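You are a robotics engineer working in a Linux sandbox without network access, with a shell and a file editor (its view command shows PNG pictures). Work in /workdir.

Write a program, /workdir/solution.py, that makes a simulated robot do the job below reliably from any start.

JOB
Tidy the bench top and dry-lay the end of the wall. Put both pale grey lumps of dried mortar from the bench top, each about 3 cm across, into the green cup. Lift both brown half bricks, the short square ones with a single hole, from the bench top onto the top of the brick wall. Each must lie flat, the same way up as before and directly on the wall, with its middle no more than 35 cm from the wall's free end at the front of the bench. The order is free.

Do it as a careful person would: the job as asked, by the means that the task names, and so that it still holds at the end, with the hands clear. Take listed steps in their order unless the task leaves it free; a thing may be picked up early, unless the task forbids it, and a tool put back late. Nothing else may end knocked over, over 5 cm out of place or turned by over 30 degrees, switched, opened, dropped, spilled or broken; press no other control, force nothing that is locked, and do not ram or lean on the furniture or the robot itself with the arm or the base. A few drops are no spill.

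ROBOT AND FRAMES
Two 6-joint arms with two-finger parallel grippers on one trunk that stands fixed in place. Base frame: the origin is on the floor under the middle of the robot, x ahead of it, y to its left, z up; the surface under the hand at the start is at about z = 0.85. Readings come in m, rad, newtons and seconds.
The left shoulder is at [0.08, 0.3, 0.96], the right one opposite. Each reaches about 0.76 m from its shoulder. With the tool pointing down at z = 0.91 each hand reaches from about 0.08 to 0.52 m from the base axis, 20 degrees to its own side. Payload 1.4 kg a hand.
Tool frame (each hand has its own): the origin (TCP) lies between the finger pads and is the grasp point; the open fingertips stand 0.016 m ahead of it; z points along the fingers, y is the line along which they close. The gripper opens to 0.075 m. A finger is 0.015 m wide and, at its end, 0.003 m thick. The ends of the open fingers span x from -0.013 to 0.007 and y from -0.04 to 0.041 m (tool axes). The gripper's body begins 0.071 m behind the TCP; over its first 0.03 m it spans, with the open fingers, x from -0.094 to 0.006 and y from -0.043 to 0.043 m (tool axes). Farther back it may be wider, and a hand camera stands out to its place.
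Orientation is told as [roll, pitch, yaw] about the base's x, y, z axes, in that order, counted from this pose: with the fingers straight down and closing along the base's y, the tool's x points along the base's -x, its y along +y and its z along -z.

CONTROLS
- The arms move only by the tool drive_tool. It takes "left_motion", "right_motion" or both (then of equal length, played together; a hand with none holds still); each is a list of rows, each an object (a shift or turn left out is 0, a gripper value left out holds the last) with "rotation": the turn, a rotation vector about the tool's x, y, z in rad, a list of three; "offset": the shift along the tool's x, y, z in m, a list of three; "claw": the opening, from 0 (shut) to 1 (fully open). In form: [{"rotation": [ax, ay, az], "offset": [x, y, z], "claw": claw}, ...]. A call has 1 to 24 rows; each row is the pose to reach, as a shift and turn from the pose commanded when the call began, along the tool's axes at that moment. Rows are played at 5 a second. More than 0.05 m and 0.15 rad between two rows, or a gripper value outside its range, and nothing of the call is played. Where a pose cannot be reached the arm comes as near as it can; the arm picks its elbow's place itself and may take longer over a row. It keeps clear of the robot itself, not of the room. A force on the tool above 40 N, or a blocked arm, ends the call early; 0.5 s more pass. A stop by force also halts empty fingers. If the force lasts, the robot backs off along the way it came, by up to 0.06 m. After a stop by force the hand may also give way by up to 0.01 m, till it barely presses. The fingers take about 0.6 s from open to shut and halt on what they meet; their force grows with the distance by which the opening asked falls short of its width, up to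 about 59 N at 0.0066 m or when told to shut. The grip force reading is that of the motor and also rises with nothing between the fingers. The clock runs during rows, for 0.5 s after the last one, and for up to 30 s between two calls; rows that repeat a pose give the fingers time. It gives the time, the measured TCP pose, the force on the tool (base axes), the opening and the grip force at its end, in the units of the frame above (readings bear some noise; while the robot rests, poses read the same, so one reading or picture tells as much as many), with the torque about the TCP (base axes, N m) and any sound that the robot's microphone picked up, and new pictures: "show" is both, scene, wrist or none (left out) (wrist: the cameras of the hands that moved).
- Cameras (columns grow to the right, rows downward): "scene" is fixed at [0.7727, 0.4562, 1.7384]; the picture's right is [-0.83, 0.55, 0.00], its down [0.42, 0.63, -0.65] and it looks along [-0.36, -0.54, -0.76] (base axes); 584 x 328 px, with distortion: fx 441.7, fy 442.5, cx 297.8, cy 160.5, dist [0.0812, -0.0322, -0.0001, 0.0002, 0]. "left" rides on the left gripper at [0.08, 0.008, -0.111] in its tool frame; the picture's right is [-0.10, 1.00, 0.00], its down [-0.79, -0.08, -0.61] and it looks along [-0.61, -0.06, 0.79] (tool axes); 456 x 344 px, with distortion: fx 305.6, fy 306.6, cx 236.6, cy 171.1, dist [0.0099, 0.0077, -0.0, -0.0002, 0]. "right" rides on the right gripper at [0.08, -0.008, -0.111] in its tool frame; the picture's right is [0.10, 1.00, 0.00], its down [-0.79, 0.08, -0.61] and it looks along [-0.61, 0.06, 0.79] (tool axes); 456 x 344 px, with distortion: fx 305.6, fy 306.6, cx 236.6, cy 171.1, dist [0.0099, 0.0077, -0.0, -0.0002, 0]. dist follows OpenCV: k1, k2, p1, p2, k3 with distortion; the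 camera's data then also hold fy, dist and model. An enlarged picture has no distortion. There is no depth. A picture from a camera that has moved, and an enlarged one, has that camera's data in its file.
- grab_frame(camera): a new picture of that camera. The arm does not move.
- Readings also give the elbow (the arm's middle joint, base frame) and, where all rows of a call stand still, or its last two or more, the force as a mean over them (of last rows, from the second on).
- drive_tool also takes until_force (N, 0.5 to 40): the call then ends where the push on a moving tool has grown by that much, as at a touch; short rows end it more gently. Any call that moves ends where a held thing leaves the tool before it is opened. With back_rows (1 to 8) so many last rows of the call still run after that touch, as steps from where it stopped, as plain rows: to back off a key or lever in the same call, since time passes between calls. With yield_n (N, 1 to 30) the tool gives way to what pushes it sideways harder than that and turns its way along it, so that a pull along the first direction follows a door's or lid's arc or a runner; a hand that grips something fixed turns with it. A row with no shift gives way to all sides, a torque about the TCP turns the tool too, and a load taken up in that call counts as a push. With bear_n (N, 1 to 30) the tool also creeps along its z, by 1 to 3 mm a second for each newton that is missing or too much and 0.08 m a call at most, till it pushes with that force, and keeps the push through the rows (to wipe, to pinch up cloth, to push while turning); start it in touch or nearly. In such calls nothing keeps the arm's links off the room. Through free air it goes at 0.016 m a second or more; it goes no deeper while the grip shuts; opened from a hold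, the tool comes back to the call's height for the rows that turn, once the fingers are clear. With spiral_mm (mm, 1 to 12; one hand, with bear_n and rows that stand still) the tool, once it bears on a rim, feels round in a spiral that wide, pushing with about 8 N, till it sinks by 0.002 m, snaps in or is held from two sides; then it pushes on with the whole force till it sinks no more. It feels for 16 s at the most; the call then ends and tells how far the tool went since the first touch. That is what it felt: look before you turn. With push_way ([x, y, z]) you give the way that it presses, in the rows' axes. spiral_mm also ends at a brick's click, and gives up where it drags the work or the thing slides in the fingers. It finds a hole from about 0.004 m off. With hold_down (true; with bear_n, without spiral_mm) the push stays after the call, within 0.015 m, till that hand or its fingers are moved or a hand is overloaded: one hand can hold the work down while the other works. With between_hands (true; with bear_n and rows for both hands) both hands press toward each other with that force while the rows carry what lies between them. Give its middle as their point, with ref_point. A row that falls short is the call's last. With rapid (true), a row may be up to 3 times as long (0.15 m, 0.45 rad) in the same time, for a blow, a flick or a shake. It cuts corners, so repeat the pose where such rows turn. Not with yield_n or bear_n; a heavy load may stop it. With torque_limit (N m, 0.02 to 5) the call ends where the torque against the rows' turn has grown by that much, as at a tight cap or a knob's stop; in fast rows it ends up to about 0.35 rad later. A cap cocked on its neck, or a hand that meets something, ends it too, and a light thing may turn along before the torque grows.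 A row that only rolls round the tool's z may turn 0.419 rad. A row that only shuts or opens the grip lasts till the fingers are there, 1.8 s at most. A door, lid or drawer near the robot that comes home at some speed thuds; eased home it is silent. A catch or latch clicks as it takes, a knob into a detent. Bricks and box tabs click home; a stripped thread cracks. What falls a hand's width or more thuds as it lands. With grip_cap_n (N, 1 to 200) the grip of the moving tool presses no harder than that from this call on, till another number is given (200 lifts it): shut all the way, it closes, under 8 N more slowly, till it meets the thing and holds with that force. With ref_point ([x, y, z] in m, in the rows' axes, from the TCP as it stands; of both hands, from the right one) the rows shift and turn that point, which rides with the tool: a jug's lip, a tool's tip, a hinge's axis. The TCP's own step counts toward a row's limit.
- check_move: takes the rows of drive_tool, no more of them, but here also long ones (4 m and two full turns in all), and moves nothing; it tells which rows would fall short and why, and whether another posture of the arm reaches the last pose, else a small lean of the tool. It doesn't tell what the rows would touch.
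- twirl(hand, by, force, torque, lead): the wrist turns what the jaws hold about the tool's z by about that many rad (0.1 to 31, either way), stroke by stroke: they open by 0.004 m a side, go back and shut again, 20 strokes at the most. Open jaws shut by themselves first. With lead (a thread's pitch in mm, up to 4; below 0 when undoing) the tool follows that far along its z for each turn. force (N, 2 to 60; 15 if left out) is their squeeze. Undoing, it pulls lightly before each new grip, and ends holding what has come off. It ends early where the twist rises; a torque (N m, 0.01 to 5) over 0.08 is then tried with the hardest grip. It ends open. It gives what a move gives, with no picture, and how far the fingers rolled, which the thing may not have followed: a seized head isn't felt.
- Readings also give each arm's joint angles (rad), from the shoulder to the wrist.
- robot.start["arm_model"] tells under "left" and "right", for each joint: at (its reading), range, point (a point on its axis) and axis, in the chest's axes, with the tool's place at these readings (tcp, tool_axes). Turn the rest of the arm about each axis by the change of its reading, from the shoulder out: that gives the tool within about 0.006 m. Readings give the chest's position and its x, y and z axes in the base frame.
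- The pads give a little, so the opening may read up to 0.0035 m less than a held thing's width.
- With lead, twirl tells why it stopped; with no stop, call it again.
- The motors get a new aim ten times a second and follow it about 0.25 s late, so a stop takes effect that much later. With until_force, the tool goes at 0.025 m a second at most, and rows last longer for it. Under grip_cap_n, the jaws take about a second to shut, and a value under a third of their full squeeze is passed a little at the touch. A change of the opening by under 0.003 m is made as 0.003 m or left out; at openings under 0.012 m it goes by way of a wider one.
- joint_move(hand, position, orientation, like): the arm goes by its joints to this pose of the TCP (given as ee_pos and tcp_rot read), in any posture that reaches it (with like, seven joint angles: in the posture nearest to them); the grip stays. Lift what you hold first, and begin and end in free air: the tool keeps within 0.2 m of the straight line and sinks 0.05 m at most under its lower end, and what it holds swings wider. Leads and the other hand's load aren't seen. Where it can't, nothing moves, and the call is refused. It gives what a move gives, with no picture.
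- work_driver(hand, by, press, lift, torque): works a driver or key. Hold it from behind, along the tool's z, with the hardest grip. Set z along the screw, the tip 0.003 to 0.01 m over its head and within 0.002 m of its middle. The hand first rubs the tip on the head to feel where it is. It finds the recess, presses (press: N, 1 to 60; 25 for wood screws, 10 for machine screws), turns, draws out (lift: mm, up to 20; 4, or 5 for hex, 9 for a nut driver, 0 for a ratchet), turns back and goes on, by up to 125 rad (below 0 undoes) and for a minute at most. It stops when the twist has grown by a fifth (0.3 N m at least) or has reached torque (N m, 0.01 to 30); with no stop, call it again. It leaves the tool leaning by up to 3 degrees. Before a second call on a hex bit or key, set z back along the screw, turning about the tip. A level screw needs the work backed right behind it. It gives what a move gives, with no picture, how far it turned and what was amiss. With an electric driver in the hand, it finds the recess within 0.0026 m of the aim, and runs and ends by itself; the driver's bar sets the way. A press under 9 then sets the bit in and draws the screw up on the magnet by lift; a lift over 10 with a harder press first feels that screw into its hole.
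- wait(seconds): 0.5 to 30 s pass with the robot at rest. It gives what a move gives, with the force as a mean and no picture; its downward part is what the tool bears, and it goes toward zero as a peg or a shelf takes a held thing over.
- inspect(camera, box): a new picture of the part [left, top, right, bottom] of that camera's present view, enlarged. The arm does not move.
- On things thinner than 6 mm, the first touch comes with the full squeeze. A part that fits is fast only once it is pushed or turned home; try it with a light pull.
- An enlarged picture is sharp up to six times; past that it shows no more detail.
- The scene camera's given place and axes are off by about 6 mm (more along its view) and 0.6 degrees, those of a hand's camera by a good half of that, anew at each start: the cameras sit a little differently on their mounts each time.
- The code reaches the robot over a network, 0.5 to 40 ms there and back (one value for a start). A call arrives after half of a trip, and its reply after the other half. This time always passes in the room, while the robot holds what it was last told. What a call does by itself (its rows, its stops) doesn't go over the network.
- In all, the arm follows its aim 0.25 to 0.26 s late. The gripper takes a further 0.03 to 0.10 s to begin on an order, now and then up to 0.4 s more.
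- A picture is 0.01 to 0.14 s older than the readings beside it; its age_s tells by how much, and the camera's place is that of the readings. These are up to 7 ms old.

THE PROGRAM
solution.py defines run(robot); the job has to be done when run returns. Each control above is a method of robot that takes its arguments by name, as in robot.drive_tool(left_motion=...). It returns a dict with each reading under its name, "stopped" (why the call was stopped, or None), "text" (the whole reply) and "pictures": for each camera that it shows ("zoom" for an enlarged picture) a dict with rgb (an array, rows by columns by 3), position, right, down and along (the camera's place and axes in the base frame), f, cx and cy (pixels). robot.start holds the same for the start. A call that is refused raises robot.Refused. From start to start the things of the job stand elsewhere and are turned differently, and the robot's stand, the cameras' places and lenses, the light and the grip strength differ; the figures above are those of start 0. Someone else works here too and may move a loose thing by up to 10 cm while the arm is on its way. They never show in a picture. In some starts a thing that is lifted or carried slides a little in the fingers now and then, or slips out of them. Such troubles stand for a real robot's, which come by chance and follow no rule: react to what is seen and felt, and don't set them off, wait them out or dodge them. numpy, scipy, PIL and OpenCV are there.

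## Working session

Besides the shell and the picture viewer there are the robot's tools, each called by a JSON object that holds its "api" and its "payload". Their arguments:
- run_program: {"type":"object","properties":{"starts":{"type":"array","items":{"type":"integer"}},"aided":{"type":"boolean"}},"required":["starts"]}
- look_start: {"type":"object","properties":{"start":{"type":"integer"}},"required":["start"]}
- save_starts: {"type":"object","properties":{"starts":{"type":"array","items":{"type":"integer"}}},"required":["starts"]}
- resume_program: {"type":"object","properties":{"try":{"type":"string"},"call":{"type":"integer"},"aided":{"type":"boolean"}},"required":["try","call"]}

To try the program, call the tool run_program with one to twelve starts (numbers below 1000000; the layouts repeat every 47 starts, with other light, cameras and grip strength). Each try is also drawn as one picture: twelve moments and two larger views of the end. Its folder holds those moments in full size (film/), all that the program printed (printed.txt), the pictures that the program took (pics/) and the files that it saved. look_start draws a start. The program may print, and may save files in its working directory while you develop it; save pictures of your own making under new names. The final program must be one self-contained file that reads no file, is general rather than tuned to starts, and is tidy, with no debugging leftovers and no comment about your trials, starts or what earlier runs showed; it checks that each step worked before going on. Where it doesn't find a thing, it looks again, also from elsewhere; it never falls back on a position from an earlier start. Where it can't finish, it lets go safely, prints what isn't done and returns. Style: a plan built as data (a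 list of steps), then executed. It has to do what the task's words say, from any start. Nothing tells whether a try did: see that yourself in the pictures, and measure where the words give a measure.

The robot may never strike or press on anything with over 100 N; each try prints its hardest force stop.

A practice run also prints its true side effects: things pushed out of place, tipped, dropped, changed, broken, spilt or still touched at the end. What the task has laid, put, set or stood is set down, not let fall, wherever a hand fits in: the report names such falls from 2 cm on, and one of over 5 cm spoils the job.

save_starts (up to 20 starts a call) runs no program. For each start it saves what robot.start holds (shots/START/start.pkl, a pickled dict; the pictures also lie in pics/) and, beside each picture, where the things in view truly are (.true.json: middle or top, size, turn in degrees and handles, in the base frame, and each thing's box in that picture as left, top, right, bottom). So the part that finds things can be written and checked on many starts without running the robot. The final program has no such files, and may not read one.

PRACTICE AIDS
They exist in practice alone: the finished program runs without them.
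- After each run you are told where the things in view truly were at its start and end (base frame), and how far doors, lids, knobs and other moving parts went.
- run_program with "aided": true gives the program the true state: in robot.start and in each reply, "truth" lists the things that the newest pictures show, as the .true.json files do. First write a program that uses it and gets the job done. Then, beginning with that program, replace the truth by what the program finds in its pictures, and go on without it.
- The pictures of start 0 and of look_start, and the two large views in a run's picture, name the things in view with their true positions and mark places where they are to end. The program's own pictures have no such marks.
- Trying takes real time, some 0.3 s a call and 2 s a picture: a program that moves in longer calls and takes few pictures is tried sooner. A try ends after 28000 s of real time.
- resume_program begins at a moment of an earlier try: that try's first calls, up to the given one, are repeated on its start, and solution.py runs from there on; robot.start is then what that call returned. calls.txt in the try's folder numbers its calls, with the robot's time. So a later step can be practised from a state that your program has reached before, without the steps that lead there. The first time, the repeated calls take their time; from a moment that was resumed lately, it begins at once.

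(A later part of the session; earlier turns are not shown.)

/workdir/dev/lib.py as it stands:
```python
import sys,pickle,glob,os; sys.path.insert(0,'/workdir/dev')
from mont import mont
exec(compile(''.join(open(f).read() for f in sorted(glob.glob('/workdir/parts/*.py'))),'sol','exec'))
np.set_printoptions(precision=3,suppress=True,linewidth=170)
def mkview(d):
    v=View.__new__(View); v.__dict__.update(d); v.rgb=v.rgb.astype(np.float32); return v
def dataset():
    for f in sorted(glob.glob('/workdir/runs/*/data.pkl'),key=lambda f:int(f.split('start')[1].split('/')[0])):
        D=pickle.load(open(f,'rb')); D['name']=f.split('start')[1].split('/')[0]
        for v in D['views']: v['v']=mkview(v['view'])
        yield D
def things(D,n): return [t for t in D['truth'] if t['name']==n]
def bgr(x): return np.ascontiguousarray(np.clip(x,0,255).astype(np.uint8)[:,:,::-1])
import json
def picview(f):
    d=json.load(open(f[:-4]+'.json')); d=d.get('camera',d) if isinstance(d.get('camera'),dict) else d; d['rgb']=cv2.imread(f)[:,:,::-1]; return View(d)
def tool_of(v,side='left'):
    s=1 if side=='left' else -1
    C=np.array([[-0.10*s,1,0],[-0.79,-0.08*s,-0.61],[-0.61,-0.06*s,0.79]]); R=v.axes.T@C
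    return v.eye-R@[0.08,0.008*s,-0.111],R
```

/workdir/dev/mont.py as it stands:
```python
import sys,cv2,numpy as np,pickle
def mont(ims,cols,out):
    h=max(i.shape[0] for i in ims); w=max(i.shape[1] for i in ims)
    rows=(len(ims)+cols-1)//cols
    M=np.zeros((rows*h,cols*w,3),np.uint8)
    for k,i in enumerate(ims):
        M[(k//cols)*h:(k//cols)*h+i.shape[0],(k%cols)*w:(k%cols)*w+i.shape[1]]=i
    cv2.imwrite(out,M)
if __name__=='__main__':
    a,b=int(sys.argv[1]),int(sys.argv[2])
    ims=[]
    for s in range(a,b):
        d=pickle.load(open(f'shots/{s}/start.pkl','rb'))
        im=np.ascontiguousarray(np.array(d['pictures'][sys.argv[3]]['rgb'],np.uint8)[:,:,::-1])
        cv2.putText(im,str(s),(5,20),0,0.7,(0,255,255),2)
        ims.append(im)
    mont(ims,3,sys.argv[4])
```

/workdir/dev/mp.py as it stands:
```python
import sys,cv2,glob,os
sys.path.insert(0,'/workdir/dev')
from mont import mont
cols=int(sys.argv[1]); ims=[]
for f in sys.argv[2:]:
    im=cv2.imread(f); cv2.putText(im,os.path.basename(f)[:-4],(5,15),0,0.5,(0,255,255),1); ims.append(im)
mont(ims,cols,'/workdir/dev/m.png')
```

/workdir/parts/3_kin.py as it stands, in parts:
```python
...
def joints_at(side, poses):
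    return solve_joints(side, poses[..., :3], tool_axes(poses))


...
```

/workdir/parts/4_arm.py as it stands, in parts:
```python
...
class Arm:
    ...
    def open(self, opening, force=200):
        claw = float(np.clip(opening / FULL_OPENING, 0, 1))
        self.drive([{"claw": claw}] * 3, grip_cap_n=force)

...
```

```bash
cd /workdir; f=runs/016_start8/notes.txt; n=$(grep -n 'did not go into' $f | head -1 | cut -d: -f1); sed -n "$((n-16)),${n}p" $f | grep -v '^look' | cut -c1-150; f=runs/016_start13/notes.txt; n=$(grep -n 'did not go into' $f | head -1 | cut -d: -f1); sed -n "$((n-14)),${n}p" $f | grep -v '^look'| cut -c1-150; echo; f=runs/016_start25/notes.txt;  n=$(grep -n 'not lie squarely' $f | head -1 | cut -d: -f1); sed -n "1,${n}p" $f | grep -v '^look'| cut -c1-150
```

```text
spotted [ 0.5579 -0.2098  0.9143] 0.4887 mapped [ 0.5623 -0.2162  0.907 ]
    right 3 goal [ 0.5433 -0.1847  0.9551  0.4887  0.75  ] miss [ -0.   2.  -6.   5. -10.] w 0.054 F [2.4, 0.9, -0.1]  
    right 2 goal [ 0.5433 -0.1847  0.9551  0.4887  0.75  ] miss [ -1.   1.  -6.   3. -10.] w 0.054 F [3.6, 2.3, -0.2]  
    right 2 goal [ 0.5433 -0.1847  0.9551  0.4887  0.75  ] miss [-1.  0. -2.  3. -1.] w 0.054 F [3.2, 1.6, -0.5]  
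spotted [ 0.5581 -0.2132  0.9158] 0.4887 mapped [ 0.5623 -0.2162  0.907 ]
    right 4 goal [ 0.5435 -0.1881  0.9386  0.4887  0.75  ] miss [-1.  0.  5.  0.  7.] w 0.054 F [2.5, 2.7, 0.6]  
    right 2 goal [ 0.5435 -0.1881  0.9386  0.4887  0.75  ] miss [-0. -1.  2.  0. 11.] w 0.054 F [-1.1, 0.9, 1.3]  
    right 2 goal [ 0.5435 -0.1881  0.9386  0.4887  0.75  ] miss [-2. -1. -1. -2. -3.] w 0.054 F [-6.4, -0.7, -0.2]  
    right 2 goal [ 0.5435 -0.1881  0.9386  0.4887  0.75  ] miss [-0. -0. -0.  0.  1.] w 0.054 F [-4.9, 1.3, -1.0]  
    right 6 goal [ 0.5435 -0.1881  0.9116  0.4887  0.75  ] miss [ 2.  0. 13.  3. 11.] w 0.054 F [1.2, 0.8, 7.6]  
    right 2 goal [ 0.5435 -0.1881  0.9116  0.4887  0.75  ] miss [ 2.  1. 11.  8. 27.] w 0.0537 F [-1.5, 0.1, 9.7]  
    right 2 goal [ 0.5435 -0.1881  0.9116  0.4887  0.75  ] miss [ 2.  1. 10. 10. 27.] w 0.0537 F [-10.1, -1.3, 9.6]  
    right 2 goal [ 0.5435 -0.1881  0.9116  0.4887  0.75  ] miss [ 2.  0. 10.  5. 27.] w 0.0537 F [-10.2, -2.1, 10.9]  
    right 2 goal [ 0.5435 -0.1881  0.9116  0.4887  0.75  ] miss [ 2.  1. 10.  7. 27.] w 0.0537 F [-8.0, -1.3, 11.8]  
!!!!! the finger did not go into the hole
spotted [ 0.601  -0.0235  0.9053] 1.5184 mapped [ 0.5928 -0.0295  0.907 ]
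    right 4 goal [ 0.6019  0.0055  0.9289 -0.0524  0.85  ] miss [ 2.  1. -9. -6. -9.] w 0.054 F [4.6, 3.9, 1.5]  
    right 2 goal [ 0.6019  0.0055  0.9289 -0.0524  0.85  ] miss [ 0. -0. -9.  7. -7.] w 0.054 F [2.7, 1.8, 0.7]  
    right 2 goal [ 0.6019  0.0055  0.9289 -0.0524  0.85  ] miss [ 0. -0. -3. 10. -5.] w 0.054 F [7.7, 5.7, 0.9]  
    right 2 goal [ 0.6019  0.0055  0.9289 -0.0524  0.85  ] miss [0. 1. 3. 2. 2.] w 0.054 F [8.8, 6.4, 1.1]  
    right 2 goal [ 0.6019  0.0055  0.9289 -0.0524  0.85  ] miss [-1. -1.  3.  0.  0.] w 0.054 F [-5.9, -5.0, -1.4]  
    right 2 goal [ 0.6019  0.0055  0.9289 -0.0524  0.85  ] miss [ 1.  1.  8. -9. 12.] w 0.054 F [-6.2, -3.8, -0.6]  
    right 2 goal [ 0.6019  0.0055  0.9289 -0.0524  0.85  ] miss [  1.   0.   7. -11.  10.] w 0.054 F [1.0, 0.9, 2.6]  
    right 6 goal [ 0.6019  0.0055  0.9019 -0.0524  0.85  ] miss [  2.  -1.  15. -11.  24.] w 0.0541 F [3.6, 2.7, 5.6]  
    right 2 goal [ 0.6019  0.0055  0.9019 -0.0524  0.85  ] miss [ 2. -1. 14. -7. 28.] w 0.0542 F [2.3, 4.0, 8.1]  
    right 2 goal [ 0.6019  0.0055  0.9019 -0.0524  0.85  ] miss [ 2. -0. 13. -7. 28.] w 0.0542 F [-1.8, 1.8, 9.2]  
    right 2 goal [ 0.6019  0.0055  0.9019 -0.0524  0.85  ] miss [ 2. -1. 12. -3. 28.] w 0.0542 F [-15.0, -7.8, 7.1]  
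    right 2 goal [ 0.6019  0.0055  0.9019 -0.0524  0.85  ] miss [ 2. -1. 12. -7. 30.] w 0.0542 F [-2.5, 1.6, 11.2]  
!!!!! the finger did not go into the hole

===== gauge the wall's end
    left 20 goal [0.17 0.47 1.   1.   0.2 ] miss [ 0. -0.  0.  1. -5.] w 0.075 F [2.9, 0.4, 1.7]  
    right 14 goal [ 0.24 -0.28  1.    0.1   0.2 ] miss [3. 2. 1. 3. 6.] w 0.075 F [2.6, -0.4, 2.0]  
wall fit [ 0.461  -0.3773  0.894  -0.0066 -0.    ] -0.9003 22
    right 13 goal [ 0.4413 -0.3222  0.964  -0.0066  0.3   ] miss [ 1. -2.  3.  4.  2.] w 0.075 F [0.2, 0.3, 0.8]  
wall fit [ 0.4524 -0.3823  0.8976 -0.0148  0.0849] -0.6877 47
    right 13 goal [ 0.24 -0.28  1.    0.1   0.2 ] miss [ 3. -1. -1.  1.  6.] w 0.075 F [2.4, -0.9, 1.2]  
===== lay the first half brick on the wall
survey {'bricks': [[0.594, -0.035, 0.907], [0.645, -0.19, 0.907]], 'lumps': [[0.569, 0.113, 0.859], [0.479, -0.06, 0.859]], 'cups': [[0.541, 0.332, 0.
    right 3 goal [ 0.24 -0.28  1.    0.1   0.2 ] miss [ 1.  1. -1.  5. -1.] w 0.054 F [0.3, -1.6, -0.4]  
    right 17 goal [ 0.557  -0.2062  1.      0.1865  0.45  ] miss [ 0. -2.  4. -9.  7.] w 0.054 F [-7.9, -1.3, -3.2]  
spotted [ 0.655  -0.1924  0.8967] 0.6283 mapped [ 0.6454 -0.1895  0.907 ]
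    right 12 goal [ 0.6366 -0.1699  0.9378  0.6283  0.7   ] miss [ 1.  1. 12.  9. 12.] w 0.054 F [-0.1, 0.5, 2.2]  
    right 2 goal [ 0.6366 -0.1699  0.9378  0.6283  0.7   ] miss [-2.  1. -5. -2. -5.] w 0.054 F [-2.8, 1.0, -0.6]  
    right 2 goal [ 0.6366 -0.1699  0.9378  0.6283  0.7   ] miss [ 1. -1.  0. -2.  1.] w 0.054 F [-7.8, -0.5, -2.5]  
spotted [ 0.6542 -0.1922  0.9002] 0.6283 mapped [ 0.6454 -0.1895  0.907 ]
    right 3 goal [ 0.6357 -0.1697  0.9233  0.6283  0.7   ] miss [ 0. -1. -2. -5. -7.] w 0.054 F [8.8, 1.3, 2.1]  
    right 2 goal [ 0.6357 -0.1697  0.9233  0.6283  0.7   ] miss [ -1.  -1.  -7.  -1. -12.] w 0.054 F [-4.1, 0.1, -0.6]  
    right 2 goal [ 0.6357 -0.1697  0.9233  0.6283  0.7   ] miss [ 0. -0. -6. -1. -4.] w 0.054 F [3.8, 1.5, -0.2]  
    right 2 goal [ 0.6357 -0.1697  0.9233  0.6283  0.7   ] miss [1. 0. 2. 4. 9.] w 0.054 F [4.4, 1.0, -0.1]  
    right 2 goal [ 0.6357 -0.1697  0.9233  0.6283  0.7   ] miss [-0.  1.  0. -1.  3.] w 0.054 F [-2.8, 0.0, -1.9]  
    right 6 goal [ 0.6357 -0.1697  0.8963  0.6283  0.7   ] miss [-1.  0.  5. -1.  3.] w 0.054 F [4.6, 0.8, 0.9]  
    right 2 goal [ 0.6357 -0.1697  0.8963  0.6283  0.7   ] miss [-1. -0.  1. -2.  7.] w 0.054 F [4.4, 1.4, 0.6]  
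    right 3 goal [ 0.6357 -0.1697  0.8963  0.6283  0.7   ] miss [-1. -1.  2. -1.  0.] w 0.03 F [-2.3, -1.2, 1.0]  
    right 8 goal [ 0.6357 -0.1697  0.8963  0.6283  0.7   ] miss [-0.  0.  5. -8.  8.] w 0.0299 F [-1.0, -0.9, -7.8]  
    right 6 goal [ 0.6357 -0.1697  0.9213  0.6283  0.7   ] miss [ -3.   0.   0. -21.  -3.] w 0.0299 F [-5.9, -1.3, -10.1]  
    right 18 goal [ 0.6358 -0.3545  0.9757 -0.0066  0.7   ] miss [ -3.   5.  -9. -16. -23.] w 0.0299 F [0.2, -0.8, -9.6]  
    right 2 goal [ 0.6358 -0.3545  0.9757 -0.0066  0.7   ] miss [ 1.  2. -0. -9.  3.] w 0.0299 F [7.5, -0.6, -7.0]  
    right 8 goal [ 0.6358 -0.3545  0.9447 -0.0066  0.7   ] miss [ 2.  1.  2. -9.  5.] w 0.0299 F [9.7, -1.1, -5.2]  
    right 8 goal [ 0.6358 -0.3545  0.9447 -0.0066  0.7   ] miss [ 0.  1. -2.  5. -4.] w 0.0299 F [10.4, -0.8, 2.3]  
    right 3 goal [ 0.6358 -0.3545  0.9447 -0.0066  0.7   ] miss [ 0.  2. -2.  5. -6.] w 0.0539 F [-0.5, 0.6, -0.1]  
    right 10 goal [ 0.6358 -0.3545  0.9957 -0.0066  0.7   ] miss [ 3. -2. 19. 17. 45.] w 0.0539 F [-7.4, 0.8, -4.0]  
!!!!! the hand's camera does not show the half brick
    right 20 goal [ 0.24 -0.28  1.    0.1   0.2 ] miss [ 7. -3.  5. 12. 42.] w 0.0539 F [2.3, -1.1, 1.1]  
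===== lay the first half brick on the wall
survey {'bricks': [[0.594, -0.035, 0.907]], 'lumps': [[0.569, 0.114, 0.859], [0.479, -0.061, 0.859]], 'cups': [[0.541, 0.332, 0.935]], 'blocks': [[0.7
    right 3 goal [ 0.24 -0.28  1.    0.1   0.2 ] miss [ 2. -1.  2.  1. 17.] w 0.0539 F [0.0, 0.1, 1.3]  
    right 17 goal [ 0.513  -0.0748  1.      0.4613  0.45  ] miss [ 1. -1.  3. -7.  9.] w 0.0539 F [-11.1, -6.0, -6.5]  
spotted [ 0.6013 -0.0388  0.898 ] 1.2566 mapped [ 0.5936 -0.0348  0.907 ]
    right 16 goal [ 0.5734 -0.0309  0.9388  1.2566  0.75  ] miss [-1.  0.  8.  7.  2.] w 0.0539 F [-0.3, -0.7, 1.0]  
    right 2 goal [ 0.5734 -0.0309  0.9388  1.2566  0.75  ] miss [-0.  1. -3. -4. -2.] w 0.0539 F [-6.2, -1.4, -1.4]  
spotted [ 0.5986 -0.0392  0.9014] 1.2566 mapped [ 0.5936 -0.0348  0.907 ]
    right 3 goal [ 0.5707 -0.0313  0.9242  1.2566  0.75  ] miss [  0.   0. -11. -14. -12.] w 0.0538 F [7.1, 1.8, 2.8]  
    right 2 goal [ 0.5707 -0.0313  0.9242  1.2566  0.75  ] miss [ -1.  -0. -10. -13. -10.] w 0.0539 F [7.7, 3.4, 1.3]  
    right 2 goal [ 0.5707 -0.0313  0.9242  1.2566  0.75  ] miss [-1.  0. -0.  3.  2.] w 0.0539 F [7.2, 1.9, -0.7]  
    right 6 goal [ 0.5707 -0.0313  0.8972  1.2566  0.75  ] miss [ 1. -0. 13. 14. 16.] w 0.0538 F [-5.1, -0.6, 0.5]  
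    right 2 goal [ 0.5707 -0.0313  0.8972  1.2566  0.75  ] miss [ 0.  1. 13. 14. 16.] w 0.0538 F [1.9, 0.7, 4.5]  
    right 2 goal [ 0.5707 -0.0313  0.8972  1.2566  0.75  ] miss [ 1.  1. 12. 14. 18.] w 0.0537 F [-8.6, -2.9, 4.0]  
    right 2 goal [ 0.5707 -0.0313  0.8972  1.2566  0.75  ] miss [ 2.  1. 10. 14. 18.] w 0.0536 F [-12.7, -5.3, 6.1]  
    right 2 goal [ 0.5707 -0.0313  0.8972  1.2566  0.75  ] miss [ 2.  1. 11. 12. 16.] w 0.0536 F [-10.0, -4.0, 6.6]  
!!!!! the finger did not go into the hole
    right 23 goal [ 0.24 -0.28  1.    0.1   0.2 ] miss [  5.   2.  -7.  13. -43.] w 0.0539 F [1.7, 0.5, 0.8]  
===== lay the first half brick on the wall
survey {'bricks': [[0.594, -0.035, 0.907]], 'lumps': [[0.569, 0.113, 0.859], [0.479, -0.061, 0.859]], 'cups': [[0.541, 0.332, 0.935]], 'blocks': [[0.7
    right 3 goal [ 0.24 -0.28  1.    0.1   0.2 ] miss [ 2. -0. -0.  1. -1.] w 0.0539 F [1.0, 0.5, 1.3]  
    right 17 goal [ 0.5131 -0.0748  1.      0.4613  0.45  ] miss [ -0.  -2.   1. -12.   9.] w 0.0539 F [-6.3, -4.1, -3.2]  
spotted [ 0.601  -0.0389  0.8988] 1.2741 mapped [ 0.5936 -0.0347  0.907 ]
    right 16 goal [ 0.5729 -0.0315  0.9396  1.2741  0.75  ] miss [-1. -1.  8.  5.  2.] w 0.0539 F [0.2, 0.3, 1.6]  
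    right 2 goal [ 0.5729 -0.0315  0.9396  1.2741  0.75  ] miss [-1.  0. -2. -3. -3.] w 0.0539 F [-3.5, -2.2, 0.2]  
spotted [ 0.5986 -0.0395  0.9013] 1.2741 mapped [ 0.5936 -0.0347  0.907 ]
    right 3 goal [ 0.5706 -0.0321  0.9241  1.2741  0.75  ] miss [  0.   0. -11. -12. -10.] w 0.0538 F [8.8, 2.6, 2.4]  
    right 2 goal [ 0.5706 -0.0321  0.9241  1.2741  0.75  ] miss [ -1.   0.  -8. -10. -12.] w 0.0539 F [-1.2, 0.2, -1.8]  
    right 2 goal [ 0.5706 -0.0321  0.9241  1.2741  0.75  ] miss [ 0.  0.  3. 11.  7.] w 0.0539 F [4.3, 1.5, 0.1]  
    right 2 goal [ 0.5706 -0.0321  0.9241  1.2741  0.75  ] miss [-0.  0.  4.  9.  7.] w 0.0539 F [-3.9, -1.5, -2.1]  
    right 2 goal [ 0.5706 -0.0321  0.9241  1.2741  0.75  ] miss [ 1.  1.  7.  7. 11.] w 0.0539 F [-1.5, -0.3, 0.8]  
    right 2 goal [ 0.5706 -0.0321  0.9241  1.2741  0.75  ] miss [ 0.  0.  3. -0.  4.] w 0.0539 F [-0.9, 1.1, 0.1]  
    right 2 goal [ 0.5706 -0.0321  0.9241  1.2741  0.75  ] miss [0. 0. 3. 4. 2.] w 0.0539 F [-0.9, 0.0, 1.0]  
    right 6 goal [ 0.5706 -0.0321  0.8971  1.2741  0.75  ] miss [ 1.  1. 13.  4.  8.] w 0.0537 F [2.3, -0.3, 5.7]  
    right 2 goal [ 0.5706 -0.0321  0.8971  1.2741  0.75  ] miss [ 2. -1.  2. -0. 11.] w 0.0539 F [-0.3, -0.6, 2.8]  
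    right 2 goal [ 0.5706 -0.0321  0.8971  1.2741  0.75  ] miss [ 3.  0. -1. 13.  6.] w 0.0537 F [3.1, 0.2, 4.7]  
    right 2 goal [ 0.5706 -0.0321  0.8971  1.2741  0.75  ] miss [ 3.  0. -1. 10.  3.] w 0.0539 F [-7.0, -2.5, 0.4]  
    right 2 goal [ 0.5706 -0.0321  0.8971  1.2741  0.75  ] miss [ 3.  0. -1. 10.  2.] w 0.054 F [4.3, 0.7, 2.9]  
    right 3 goal [ 0.5706 -0.0321  0.8971  1.2741  0.75  ] miss [2. 1. 0. 4. 0.] w 0.0302 F [-0.3, 0.3, 1.6]  
    right 8 goal [ 0.5706 -0.0321  0.8971  1.2741  0.75  ] miss [ 2.  1.  3. -5.  6.] w 0.03 F [-9.5, -3.6, -7.0]  
    right 6 goal [ 0.5706 -0.0321  0.9221  1.2741  0.75  ] miss [-12.  -4. -15. -56. -36.] w 0.0299 F [-8.1, -3.3, -10.2]  
    right 2 goal [ 0.5706 -0.0321  0.9221  1.2741  0.75  ] miss [ -5.  -1.  -1. -24. -13.] w 0.0299 F [-9.1, -3.4, -9.8]  
    right 24 goal [ 0.6238 -0.2925  0.9754  0.2397  0.75  ] miss [ -6.  29. -13. -10. -31.] w 0.0299 F [-6.3, 4.7, -10.7]  
    right 7 goal [ 0.6364 -0.3545  0.9754 -0.0066  0.75  ] miss [-1. 47.  2. 12. -3.] w 0.0299 F [-9.7, 7.1, -9.7]  
    right 2 goal [ 0.6364 -0.3545  0.9754 -0.0066  0.75  ] miss [-0. 46.  3.  7. -5.] w 0.0299 F [-5.0, 10.2, -7.8]  
    right 2 goal [ 0.6364 -0.3545  0.9754 -0.0066  0.75  ] miss [  0.  44.   3. -11.  -1.] w 0.0299 F [-3.1, 14.6, -5.1]  
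    right 2 goal [ 0.6364 -0.3545  0.9754 -0.0066  0.75  ] miss [  0.  44.   3. -11.  -1.] w 0.0299 F [-6.1, 13.6, -6.1]  
    right 2 goal [ 0.6364 -0.3545  0.9754 -0.0066  0.75  ] miss [  1.  43.   4. -25.   4.] w 0.0299 F [2.6, 12.7, -1.0]  
    right 8 goal [ 0.6364 -0.3545  0.9444 -0.0066  0.75  ] miss [  9.  44.  22. -42.  56.] w 0.0299 F [4.9, 12.1, 3.2]  
    right 8 goal [ 0.6364 -0.3545  0.9444 -0.0066  0.75  ] miss [  4.  46.   6. -24.  23.] w 0.0299 F [4.7, 13.2, 6.8]  
    right 3 goal [ 0.6364 -0.3545  0.9444 -0.0066  0.75  ] miss [ 5. 34.  3.  9. 29.] w 0.0541 F [-2.9, 11.1, 3.5]  
    right 10 goal [ 0.6364 -0.3545  0.9954 -0.0066  0.75  ] miss [ -2.  28. -31.  22. -54.] w 0.0531 F [1.3, 8.2, -2.4]  
!!!!! the half brick does not lie squarely on the wall
```

View /workdir/runs/016_start25/film.png

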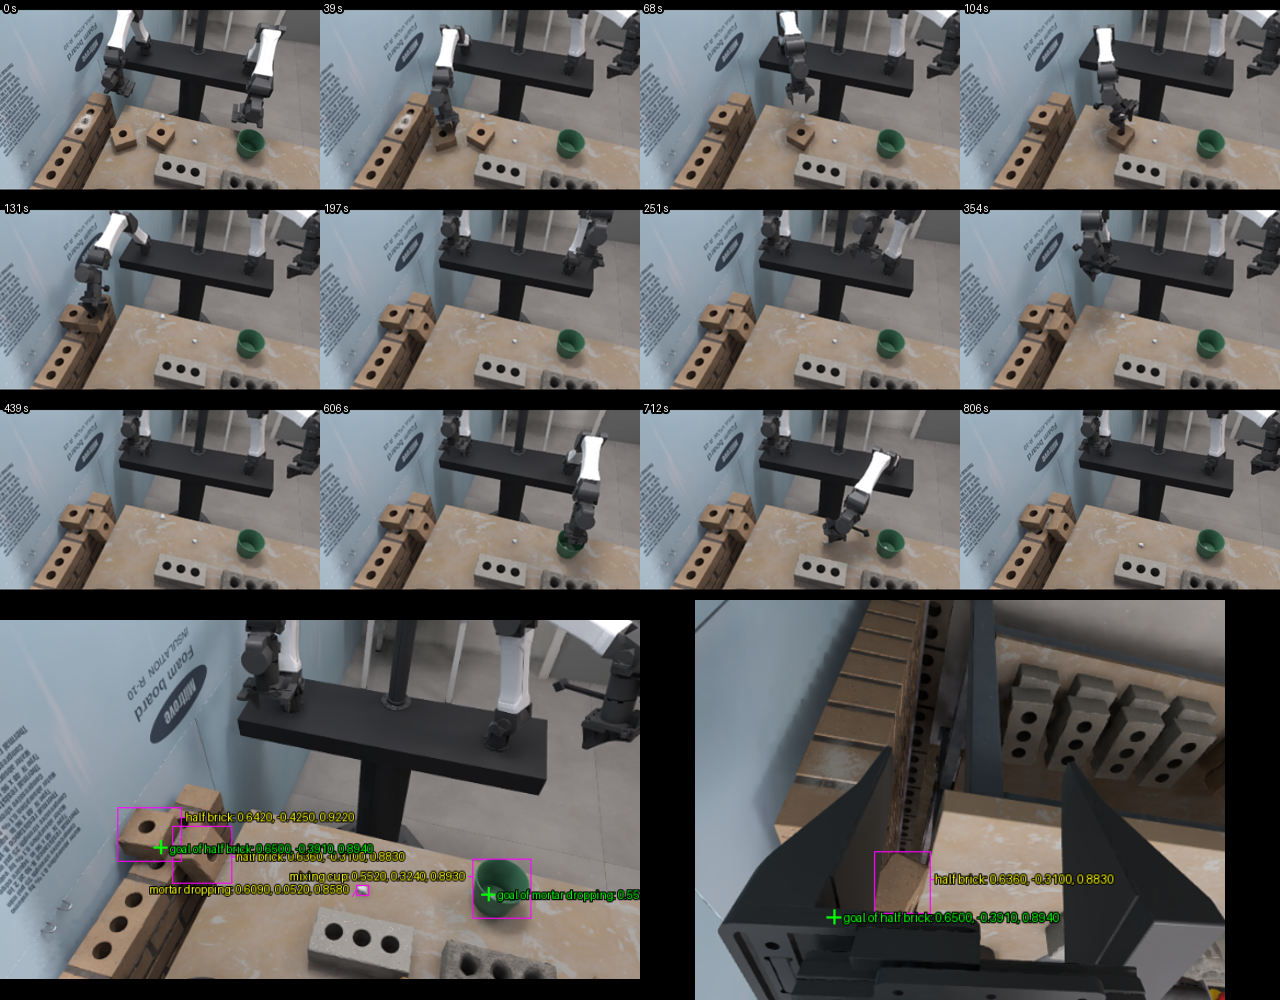

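```bash
cd /workdir; f=runs/016_start8/notes.txt; n=$(grep -n 'passed its limit' $f | head -1 | cut -d: -f1); sed -n "$((n-52)),$((n+3))p" $f | grep -v '^look' | grep -v 'left 2 goal' | cut -c1-150; grep -n -E 'grab_frame' runs/016_start25/calls.txt | head -6 | cut -c1-80; grep -E '^(close|!!!!!|spotted)' runs/016_start25/notes.txt | tail -28 | cut -c1-140; ls runs/016_start25/pics | grep left.png | tail -22 | tr '\n' ' '; ls runs/016_start8/pics | grep left.png | tail -32 | tr '\n' ' ';  ls runs/016_start26/pics | grep right.png | tr '\n' ' '
```

```text
    left 6 goal [ 0.5367 -0.0318  0.8738 -0.9004  0.55  ] miss [-1. -1.  3.  1.  0.] w 0.062 F [-2.5, 2.0, -0.8]  
close 0.0005 [ 0.5355 -0.0279  0.8585] [ 0.54   -0.0331  0.8585] [0.4561 3.4981 0.    ]
    left 3 goal [ 0.5367 -0.0318  0.8508 -0.9004  0.55  ] miss [ 1. -2. 15. -1. 26.] w 0.0238 F [-12.1, 7.6, 0.8]  
    left 8 goal [ 0.5366 -0.0288  0.9113 -0.9004  0.55  ] miss [-3. -2. 10.  0. 14.] w 0.0238 F [4.0, -2.4, 0.8]  
cup room 0.0031 0.022 0.018
    left 18 goal [ 0.6008  0.2619  1.     -0.0704  0.55  ] miss [-1. -3.  6. -2. 10.] w 0.0238 F [-3.9, 0.5, -2.5]  
spotted [0.5137 0.2694 1.1416] 0.0 mapped [0.5983 0.262  0.935 ]
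cup room 0.0009 0.04 0.015
    left 12 goal [ 0.5222  0.2688  1.2032 -0.0674  0.9   ] miss [-6. -2.  5.  3.  8.] w 0.0238 F [-0.1, 0.2, -0.8]  
!!!!! the hand's camera does not show the cup
    left 22 goal [ 0.5367 -0.0318  0.8758 -0.9004  0.55  ] miss [ 3. -1.  6.  1. 10.] w 0.0238 F [-9.9, 7.4, -2.1]  
    left 6 goal [ 0.5367 -0.0318  0.8468 -0.9004  0.55  ] miss [ 5. -0. 18. -2. 23.] w 0.0238 F [-2.0, 1.0, 4.1]  
    left 3 goal [ 0.5367 -0.0318  0.8468 -0.9004  0.55  ] miss [10.  4. 19.  3. 28.] w 0.0535 F [-3.5, 4.0, 3.8]  
    left 24 goal [0.2674 0.3303 1.     0.4457 0.3021] miss [ 8. -0.  6.  6. 18.] w 0.0537 F [1.5, -1.3, -0.8]  
    left 9 goal [0.17 0.47 1.   1.   0.2 ] miss [-0.  2.  4.  2.  6.] w 0.0537 F [-0.6, -2.4, -1.7]  
===== put the first lump into the cup
survey {'bricks': [[0.715, -0.106, 0.907], [0.563, -0.216, 0.907]], 'lumps': [[0.643, 0.069, 0.859], [0.549, -0.043, 0.859]], 'cups': [[0.598, 0.262, 
cup room 0.0028 0.024 0.018
cup room -0.0025 0.008 -0.003
    left 3 goal [0.17 0.47 1.   1.   0.2 ] miss [-0.  1.  1. -1.  1.] w 0.0617 F [1.3, 1.0, 1.5]  
    left 23 goal [ 0.5223  0.1173  1.     -0.3764  0.4   ] miss [-1.  3.  3.  9.  9.] w 0.0617 F [-6.7, 2.8, -3.5]  
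spotted [0.6205 0.0772 0.859 ] -0.3749 mapped [0.6432 0.0695 0.859 ]
    left 9 goal [ 0.6152  0.0793  0.9116 -0.3783  0.6   ] miss [ -4.   2.   2.   6. -12.] w 0.0617 F [-6.3, 2.0, -1.5]  
spotted [0.627  0.0813 0.859 ] -0.1382 mapped [0.6432 0.0695 0.859 ]
    left 6 goal [ 0.6217  0.0834  0.8746 -0.3681  0.6   ] miss [ 4. -3.  6. -7. 25.] w 0.0617 F [-1.3, 0.7, 0.5]  
close -0.0026 [0.6242 0.0848 0.8564] [0.6341 0.0794 0.8564] [3.1879 0.8724 0.    ]
    left 8 goal [ 0.6288  0.0815  0.909  -0.3681  0.6   ] miss [-0. -1. -6. -4.  9.] w 0.0617 F [0.3, -0.3, -0.1]  
    left 6 goal [ 0.6288  0.0815  0.872  -0.3681  0.6   ] miss [ -5.   1.  -3.   0. -47.] w 0.0617 F [5.5, -3.0, 1.0] stopped in row 5 (left hand): th
!!!!! the left arm was stopped: stopped in row 5 (left hand): the force on the tool passed its limit at 40 N (the readings are from after the stop); t
    left 24 goal [0.2424 0.4035 1.     0.7513 0.2638] miss [ 3.  1. -2.  3. 10.] w 0.0617 F [1.9, -2.0, -0.5]  
    left 6 goal [0.17 0.47 1.   1.   0.2 ] miss [-1.  1. -2.  3.  4.] w 0.0617 F [-1.0, -2.1, -2.8]  
10:10 13.1 s grab_frame
19:19 24.1 s grab_frame
23:23 29.5 s grab_frame
40:40 56.8 s grab_frame
49:49 68.1 s grab_frame
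52:52 73.2 s grab_frame
spotted [0.5443 0.3227 0.9331] 0.0 mapped [0.5413 0.3322 0.935 ]
spotted [0.546  0.3208 0.9334] 0.0 mapped [0.5413 0.3322 0.935 ]
spotted [0.5604 0.1062 0.859 ] -1.8808 mapped [0.5687 0.1134 0.859 ]
spotted [0.5692 0.1146 0.859 ] -1.7492 mapped [0.5687 0.1134 0.859 ]
spotted [0.5692 0.1152 0.859 ] -1.6827 mapped [0.5687 0.1134 0.859 ]
close 0.0002 [0.5686 0.1185 0.8592] [0.57   0.1146 0.8592] [-1.4327  0.5002  0.    ]
!!!!! the fingers closed to 0 mm, which is no proper hold
spotted [0.5658 0.1    0.859 ] -1.695 mapped [0.574  0.1076 0.859 ]
spotted [0.574  0.1098 0.859 ] -1.593 mapped [0.574  0.1076 0.859 ]
spotted [0.5745 0.1095 0.859 ] -1.6179 mapped [0.574  0.1076 0.859 ]
close -0.0004 [0.5734 0.1123 0.8586] [0.5754 0.1081 0.8586] [ 2.3216 -1.5765  0.    ]
!!!!! the left arm was stopped: stopped in row 1 (left hand): the held thing left the tool; the commanded pose is now the measured one
spotted [0.5751 0.0792 0.859 ] -1.7392 mapped [0.5845 0.0859 0.859 ]
spotted [0.5854 0.0885 0.859 ] -1.7723 mapped [0.5845 0.0859 0.859 ]
spotted [0.586  0.0905 0.859 ] -1.6999 mapped [0.5845 0.0859 0.859 ]
close -0.0002 [0.5837 0.0964 0.8588] [0.587  0.0873 0.8588] [ 1.1583 -2.2508  0.    ]
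!!!!! the fingers closed to 0 mm, which is no proper hold
spotted [0.5787 0.0693 0.859 ] -1.7035 mapped [0.5873 0.0756 0.859 ]
spotted [0.5893 0.0799 0.859 ] -1.5522 mapped [0.5873 0.0756 0.859 ]
spotted [0.5891 0.0817 0.859 ] -1.563 mapped [0.5873 0.0756 0.859 ]
close 0.0001 [0.5867 0.0894 0.8591] [0.5903 0.0783 0.8591] [ 0.2221 -2.5763  0.    ]
!!!!! the fingers closed to 0 mm, which is no proper hold
spotted [0.5838 0.0625 0.859 ] -1.5664 mapped [0.5924 0.0684 0.859 ]
spotted [0.5926 0.0711 0.859 ] -1.512 mapped [0.5924 0.0684 0.859 ]
spotted [0.5934 0.0736 0.859 ] -1.456 mapped [0.5924 0.0684 0.859 ]
close -0.001 [0.591  0.0784 0.858 ] [0.5952 0.0694 0.858 ] [ 4.9553 -3.1784  0.    ]
close 0.0017 [0.5896 0.0778 0.8597] [0.594  0.0676 0.8597] [-1.5837 -1.4053  0.    ]
!!!!! the left arm was stopped: stopped in row 1 (left hand): the held thing left the tool; the commanded pose is now the measured one
448_left.png 451_left.png 455_left.png 460_left.png 474_left.png 477_left.png 481_left.png 486_left.png 500_left.png 503_left.png 507_left.png 512_left.png 526_left.png 529_left.png 531_left.png 536_left.png 550_left.png 553_left.png 555_left.png 560_left.png 568_left.png 573_left.png 486_left.png 494_left.png 510_left.png 512_left.png 515_left.png 521_left.png 526_left.png 547_left.png 557_left.png 569_left.png 575_left.png 578_left.png 583_left.png 588_left.png 592_left.png 597_left.png 600_left.png 605_left.png 610_left.png 613_left.png 629_left.png 645_left.png 656_left.png 667_left.png 674_left.png 677_left.png 683_left.png 691_left.png 696_left.png 701_left.png 705_left.png 720_left.png 000_right.png 012_right.png 022_right.png 027_right.png 030_right.png 053_right.png 064_right.png 067_right.png 097_right.png 100_right.png 110_right.png 114_right.png 144_right.png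 
```

```bash
cd /workdir; ls runs/016_start25/pics | grep right.png | head -6;  python3 dev/mp.py 4 runs/016_start25/pics/{460,486,512,536,573}_left.png runs/016_start25/pics/04?_right.png runs/016_start26/pics/100_right.png runs/016_start8/pics/526_left.png;  f=runs/016_start8/notes.txt; n=$(grep -n 'passed its limit' $f | head -1 | cut -d: -f1); sed -n "$((n-14)),$((n))p" $f | grep -v '^look' | cut -c1-150; tail -22 runs/016_start25/notes.txt | grep -v '^look' | cut -c1-150 | tail -12
```

```text
000_right.png
012_right.png
022_right.png
027_right.png
048_right.png
059_right.png
    left 2 goal [ 0.6217  0.0834  0.8686 -0.3681  0.6   ] miss [ 5. -3.  6. -7. 25.] w 0.0617 F [0.2, -0.8, 1.0]  
    left 2 goal [ 0.6217  0.0834  0.8626 -0.3681  0.6   ] miss [ 4. -2.  4. -5. 21.] w 0.0617 F [1.7, -0.8, 1.6]  
    left 2 goal [ 0.6217  0.0834  0.8566 -0.3681  0.6   ] miss [ 4. -3.  8. -5. 23.] w 0.0617 F [-2.0, -0.1, 2.3]  
    left 2 goal [ 0.6217  0.0834  0.8506 -0.3681  0.6   ] miss [ 4. -3. 13. -5. 25.] w 0.0615 F [2.9, -1.2, 4.6]  
close -0.0026 [0.6242 0.0848 0.8564] [0.6341 0.0794 0.8564] [3.1879 0.8724 0.    ]
    left 8 goal [ 0.6288  0.0815  0.909  -0.3681  0.6   ] miss [-0. -1. -6. -4.  9.] w 0.0617 F [0.3, -0.3, -0.1]  
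    left 2 goal [ 0.6288  0.0815  0.909  -0.3681  0.6   ] miss [ -3.   1. -12.  -4.  -8.] w 0.0617 F [0.9, -0.7, 0.6]  
    left 2 goal [ 0.6288  0.0815  0.909  -0.3681  0.6   ] miss [ -8.   3. -18.  -2. -38.] w 0.0617 F [0.5, -0.7, 0.1]  
    left 2 goal [ 0.6288  0.0815  0.909  -0.3681  0.6   ] miss [-10.   5. -16.   0. -48.] w 0.0617 F [-2.3, 1.0, 0.1]  
    left 2 goal [ 0.6288  0.0815  0.909  -0.3681  0.6   ] miss [ -8.   3. -12.  -2. -33.] w 0.0617 F [-4.7, 1.8, 0.9]  
    left 2 goal [ 0.6288  0.0815  0.909  -0.3681  0.6   ] miss [-12.   5. -27.   0. -71.] w 0.0617 F [3.5, -1.9, -0.8]  
    left 2 goal [ 0.6288  0.0815  0.909  -0.3681  0.6   ] miss [-12.   5. -27.  -2. -71.] w 0.0617 F [1.3, -1.2, -1.0]  
    left 6 goal [ 0.6288  0.0815  0.872  -0.3681  0.6   ] miss [ -5.   1.  -3.   0. -47.] w 0.0617 F [5.5, -3.0, 1.0] stopped in row 5 (left hand): th
    left 2 goal [ 0.5927  0.0745  0.9106 -1.1014  0.6   ] miss [ 3. -1.  4. -9. 14.] w 0.0619 F [4.5, -0.7, -0.4]  
    left 2 goal [ 0.5927  0.0745  0.9106 -1.1014  0.6   ] miss [  3.  -1.   4. -11.  18.] w 0.0619 F [3.7, -1.0, -0.3]  
    left 6 goal [ 0.5927  0.0745  0.8736 -1.1014  0.6   ] miss [ 1. -1.  2. -9. 16.] w 0.0619 F [7.3, -1.9, 0.1]  
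    left 2 goal [ 0.5927  0.0745  0.8676 -1.1014  0.6   ] miss [ 1. -1.  3. -9. 18.] w 0.0619 F [8.0, -1.9, -0.1]  
    left 2 goal [ 0.5927  0.0745  0.8616 -1.1014  0.6   ] miss [ 0. -1.  6. -9. 18.] w 0.0619 F [6.1, 0.4, 0.8]  
    left 2 goal [ 0.5927  0.0745  0.8556 -1.1014  0.6   ] miss [  0.  -0.  12. -11.  21.] w 0.0619 F [7.1, -2.2, 2.9]  
close 0.0017 [0.5896 0.0778 0.8597] [0.594  0.0676 0.8597] [-1.5837 -1.4053  0.    ]
    left 2 goal [ 0.5927  0.0745  0.8506 -1.1014  0.6   ] miss [  0.  -1.  16. -12.  25.] w 0.0619 F [4.7, -0.9, 3.2]  
    left 3 goal [ 0.5927  0.0745  0.8506 -1.1014  0.6   ] miss [  4.  -0.  16. -14.  32.] w 0.0 F [0.2, -1.0, 0.6] stopped in row 1 (left hand): the h
!!!!! the left arm was stopped: stopped in row 1 (left hand): the held thing left the tool; the commanded pose is now the measured one
    left 24 goal [0.2885 0.3536 1.     0.3492 0.3329] miss [ 2. -1.  1. -5.  6.] w 0.0 F [3.6, -0.1, 2.8]  
    left 10 goal [0.17 0.47 1.   1.   0.2 ] miss [-0. -1. -0. -3.  6.] w 0.0 F [-1.3, -2.5, -1.3]  
```

View /workdir/dev/m.png

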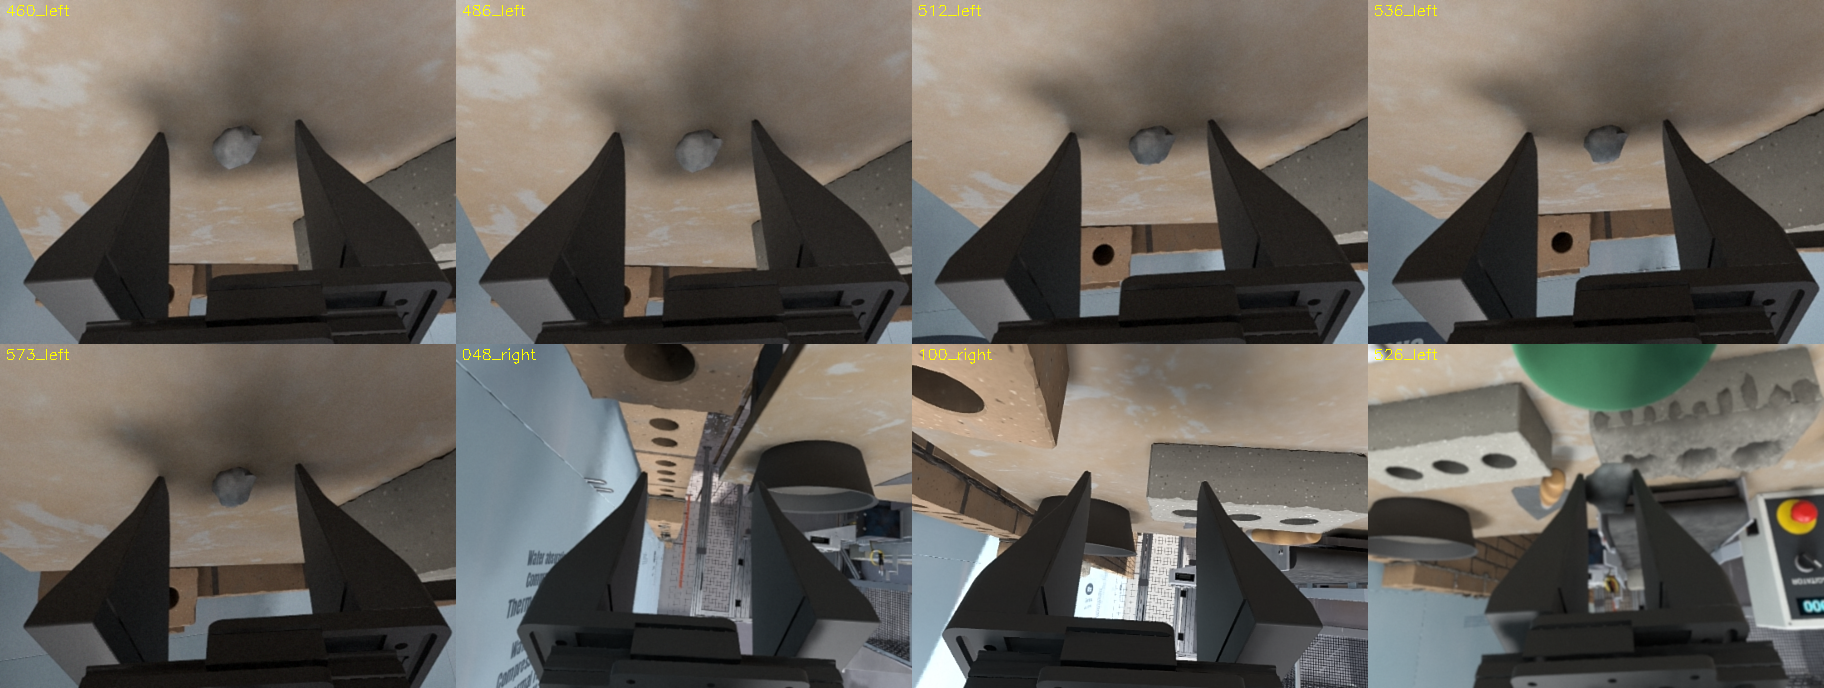

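```bash
cd /workdir; cat > dev/t11.py <<'E'
exec(open('/workdir/dev/lib.py').read())
g=np.array([0.6288,0.0815,0.909,-0.3681,0.6]); print(joints_at('left',g))
for m in ([0,-1,-6,-4,9],[-3,1,-12,-4,-8],[-8,3,-18,-2,-38],[-10,5,-16,0,-48],[-8,3,-12,-2,-33],[-12,5,-27,0,-71]): print(joints_at('left',g+np.array(m)/1000))
print(pickle.load(open('/workdir/shots/0/start.pkl','rb'))['arm_model']['left'])
E
python3 dev/t11.py; cat dev/exp_grip.py;  f=runs/016_start8/notes.txt; n=$(grep -n 'passed its limit' $f | head -1 | cut -d: -f1); sed -n "$((n-22)),$((n-14))p" $f | grep -v '^look' | cut -c1-150
```

```text
[-0.367  1.233  0.24   1.069  0.001  0.001]
[-0.368  1.192  0.348  0.993  0.002  0.003]
[-0.366  1.17   0.41   0.97   0.003  0.005]
[-0.367  1.184  0.394  1.002  0.002  0.003]
[-0.365  1.195  0.36   1.035  0.002  0.003]
[-0.367  1.191  0.356  1.027  0.002  0.003]
[-0.366  1.233  0.321  1.059  0.001  0.002]
{'at': [0.00524, 0.46426, 0.0, 1.62769, 1.04528, 1.56312, -0.00524], 'range': [[-2.58309, 3.01942], [-1.53589, 2.05949], [0.0, 0.0], [0.03491, 3.05433], [-1.53589, 1.53589], [0.03491, 3.10669], [-2.05949, 2.05949]], 'point': [[0.06, 0.3, -0.0409], [0.08, 0.2999, 0.0], [0.08, 0.2999, 0.0], [0.1982, 0.2993, 0.2361], [0.4406, 0.298, 0.1661], [0.4804, 0.2978, 0.0923], [0.441, 0.2978, 0.0568]], 'axis': [[0.0, 0.0, -1.0], [0.0052, 1.0, 0.0], [0.0, 0.0, 0.0], [0.0052, 1.0, 0.0], [0.0052, 1.0, 0.0], [1.0, -0.0052, 0.0044], [-0.0044, 0.0076, 1.0]], 'slides': [False, False, False, False, False, False, False], 'tcp': [0.3976, 0.2972, -0.0744], 'tool_axes': [[-0.9999, 0.0104, -0.0044], [0.0105, 0.9999, -0.0076], [0.0044, -0.0076, -1.0]]}

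def _run(robot):
    import pickle
    T=robot.start['truth']; job=Job(robot); L=job.arms['left']; L.park(); job.arms['right'].park()
    rng=np.random.default_rng(int(robot.start['left_ee_pos'][0]*1e4)); R=[]
    for size in (0.027,0.034):
      t=[t for t in T if t['name']=='mortar dropping' and t['size'][0]==size][0]; home=np.r_[t['centre'][:2],LUMP_Z]; home[0]=max(home[0],0.36)
      def truth(): return [u for u in robot.grab_frame(camera='left')['truth'] if u['name']=='mortar dropping' and apart(np.array(u['centre']),L.place)<0.045][0]
      for k in range(14 if size<0.03 else 8):
        lump=Thing(np.r_[t['centre'][:2],LUMP_Z],radius=0.017); az=bearing(home-SHOULDER['left'])
        lean=rng.choice([0.15,0.35,0.6]); h=az+rng.uniform(-0.7,0.7); fw=rng.choice([-0.004,0,0.004])
        pose=finger_poses(lump.place+np.r_[fw*unit(h),0],0.009,h,np.array([lean]))[0]
        res=''; w=0
        try:
            L.open(LUMP_OPENING); L.move(L.goal+max(0,0.9-L.goal[2])*UP,pose+0.04*UP) if k else L.travel(pose+0.04*UP)
            job.grip_lump(L,lump,pose); w=L.opening; u=truth(); loc=(np.array(u['centre'])-L.place)@L.axes
            res=f"ok w{w*1e3:.0f} at {(loc*1e3).round()} tilt {u['tilt']}"
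            p2=finger_poses(home,0.009,az+rng.uniform(-0.7,0.7),np.array([lean]))[0]; p2[2]=L.taken_at[2]+0.012
            L.move(p2+0.02*UP,p2,step=0.015); L.let_go(LUMP_OPENING)
        except Setback as e:
            res='FAIL '+str(e)[-50:]; L.taken_at=None
        print(f"{size} rel {(np.degrees(h)-t['yaw']+90)%180-90:.0f} tilt0 {t['tilt']} lean {lean} fw {fw} {res}",file=open('grip.txt','a'))
        L.open(LUMP_OPENING); L.move(L.goal+0.03*UP)
        try: t=truth()
        except IndexError: break
      L.park()
    left 23 goal [ 0.5223  0.1173  1.     -0.3764  0.4   ] miss [-1.  3.  3.  9.  9.] w 0.0617 F [-6.7, 2.8, -3.5]  
spotted [0.6205 0.0772 0.859 ] -0.3749 mapped [0.6432 0.0695 0.859 ]
    left 9 goal [ 0.6152  0.0793  0.9116 -0.3783  0.6   ] miss [ -4.   2.   2.   6. -12.] w 0.0617 F [-6.3, 2.0, -1.5]  
    left 2 goal [ 0.6152  0.0793  0.9116 -0.3783  0.6   ] miss [ 1. -1.  4.  1.  9.] w 0.0617 F [-5.7, 2.1, -0.4]  
spotted [0.627  0.0813 0.859 ] -0.1382 mapped [0.6432 0.0695 0.859 ]
    left 6 goal [ 0.6217  0.0834  0.8746 -0.3681  0.6   ] miss [ 4. -3.  6. -7. 25.] w 0.0617 F [-1.3, 0.7, 0.5]  
    left 2 goal [ 0.6217  0.0834  0.8686 -0.3681  0.6   ] miss [ 5. -3.  6. -7. 25.] w 0.0617 F [0.2, -0.8, 1.0]  
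```

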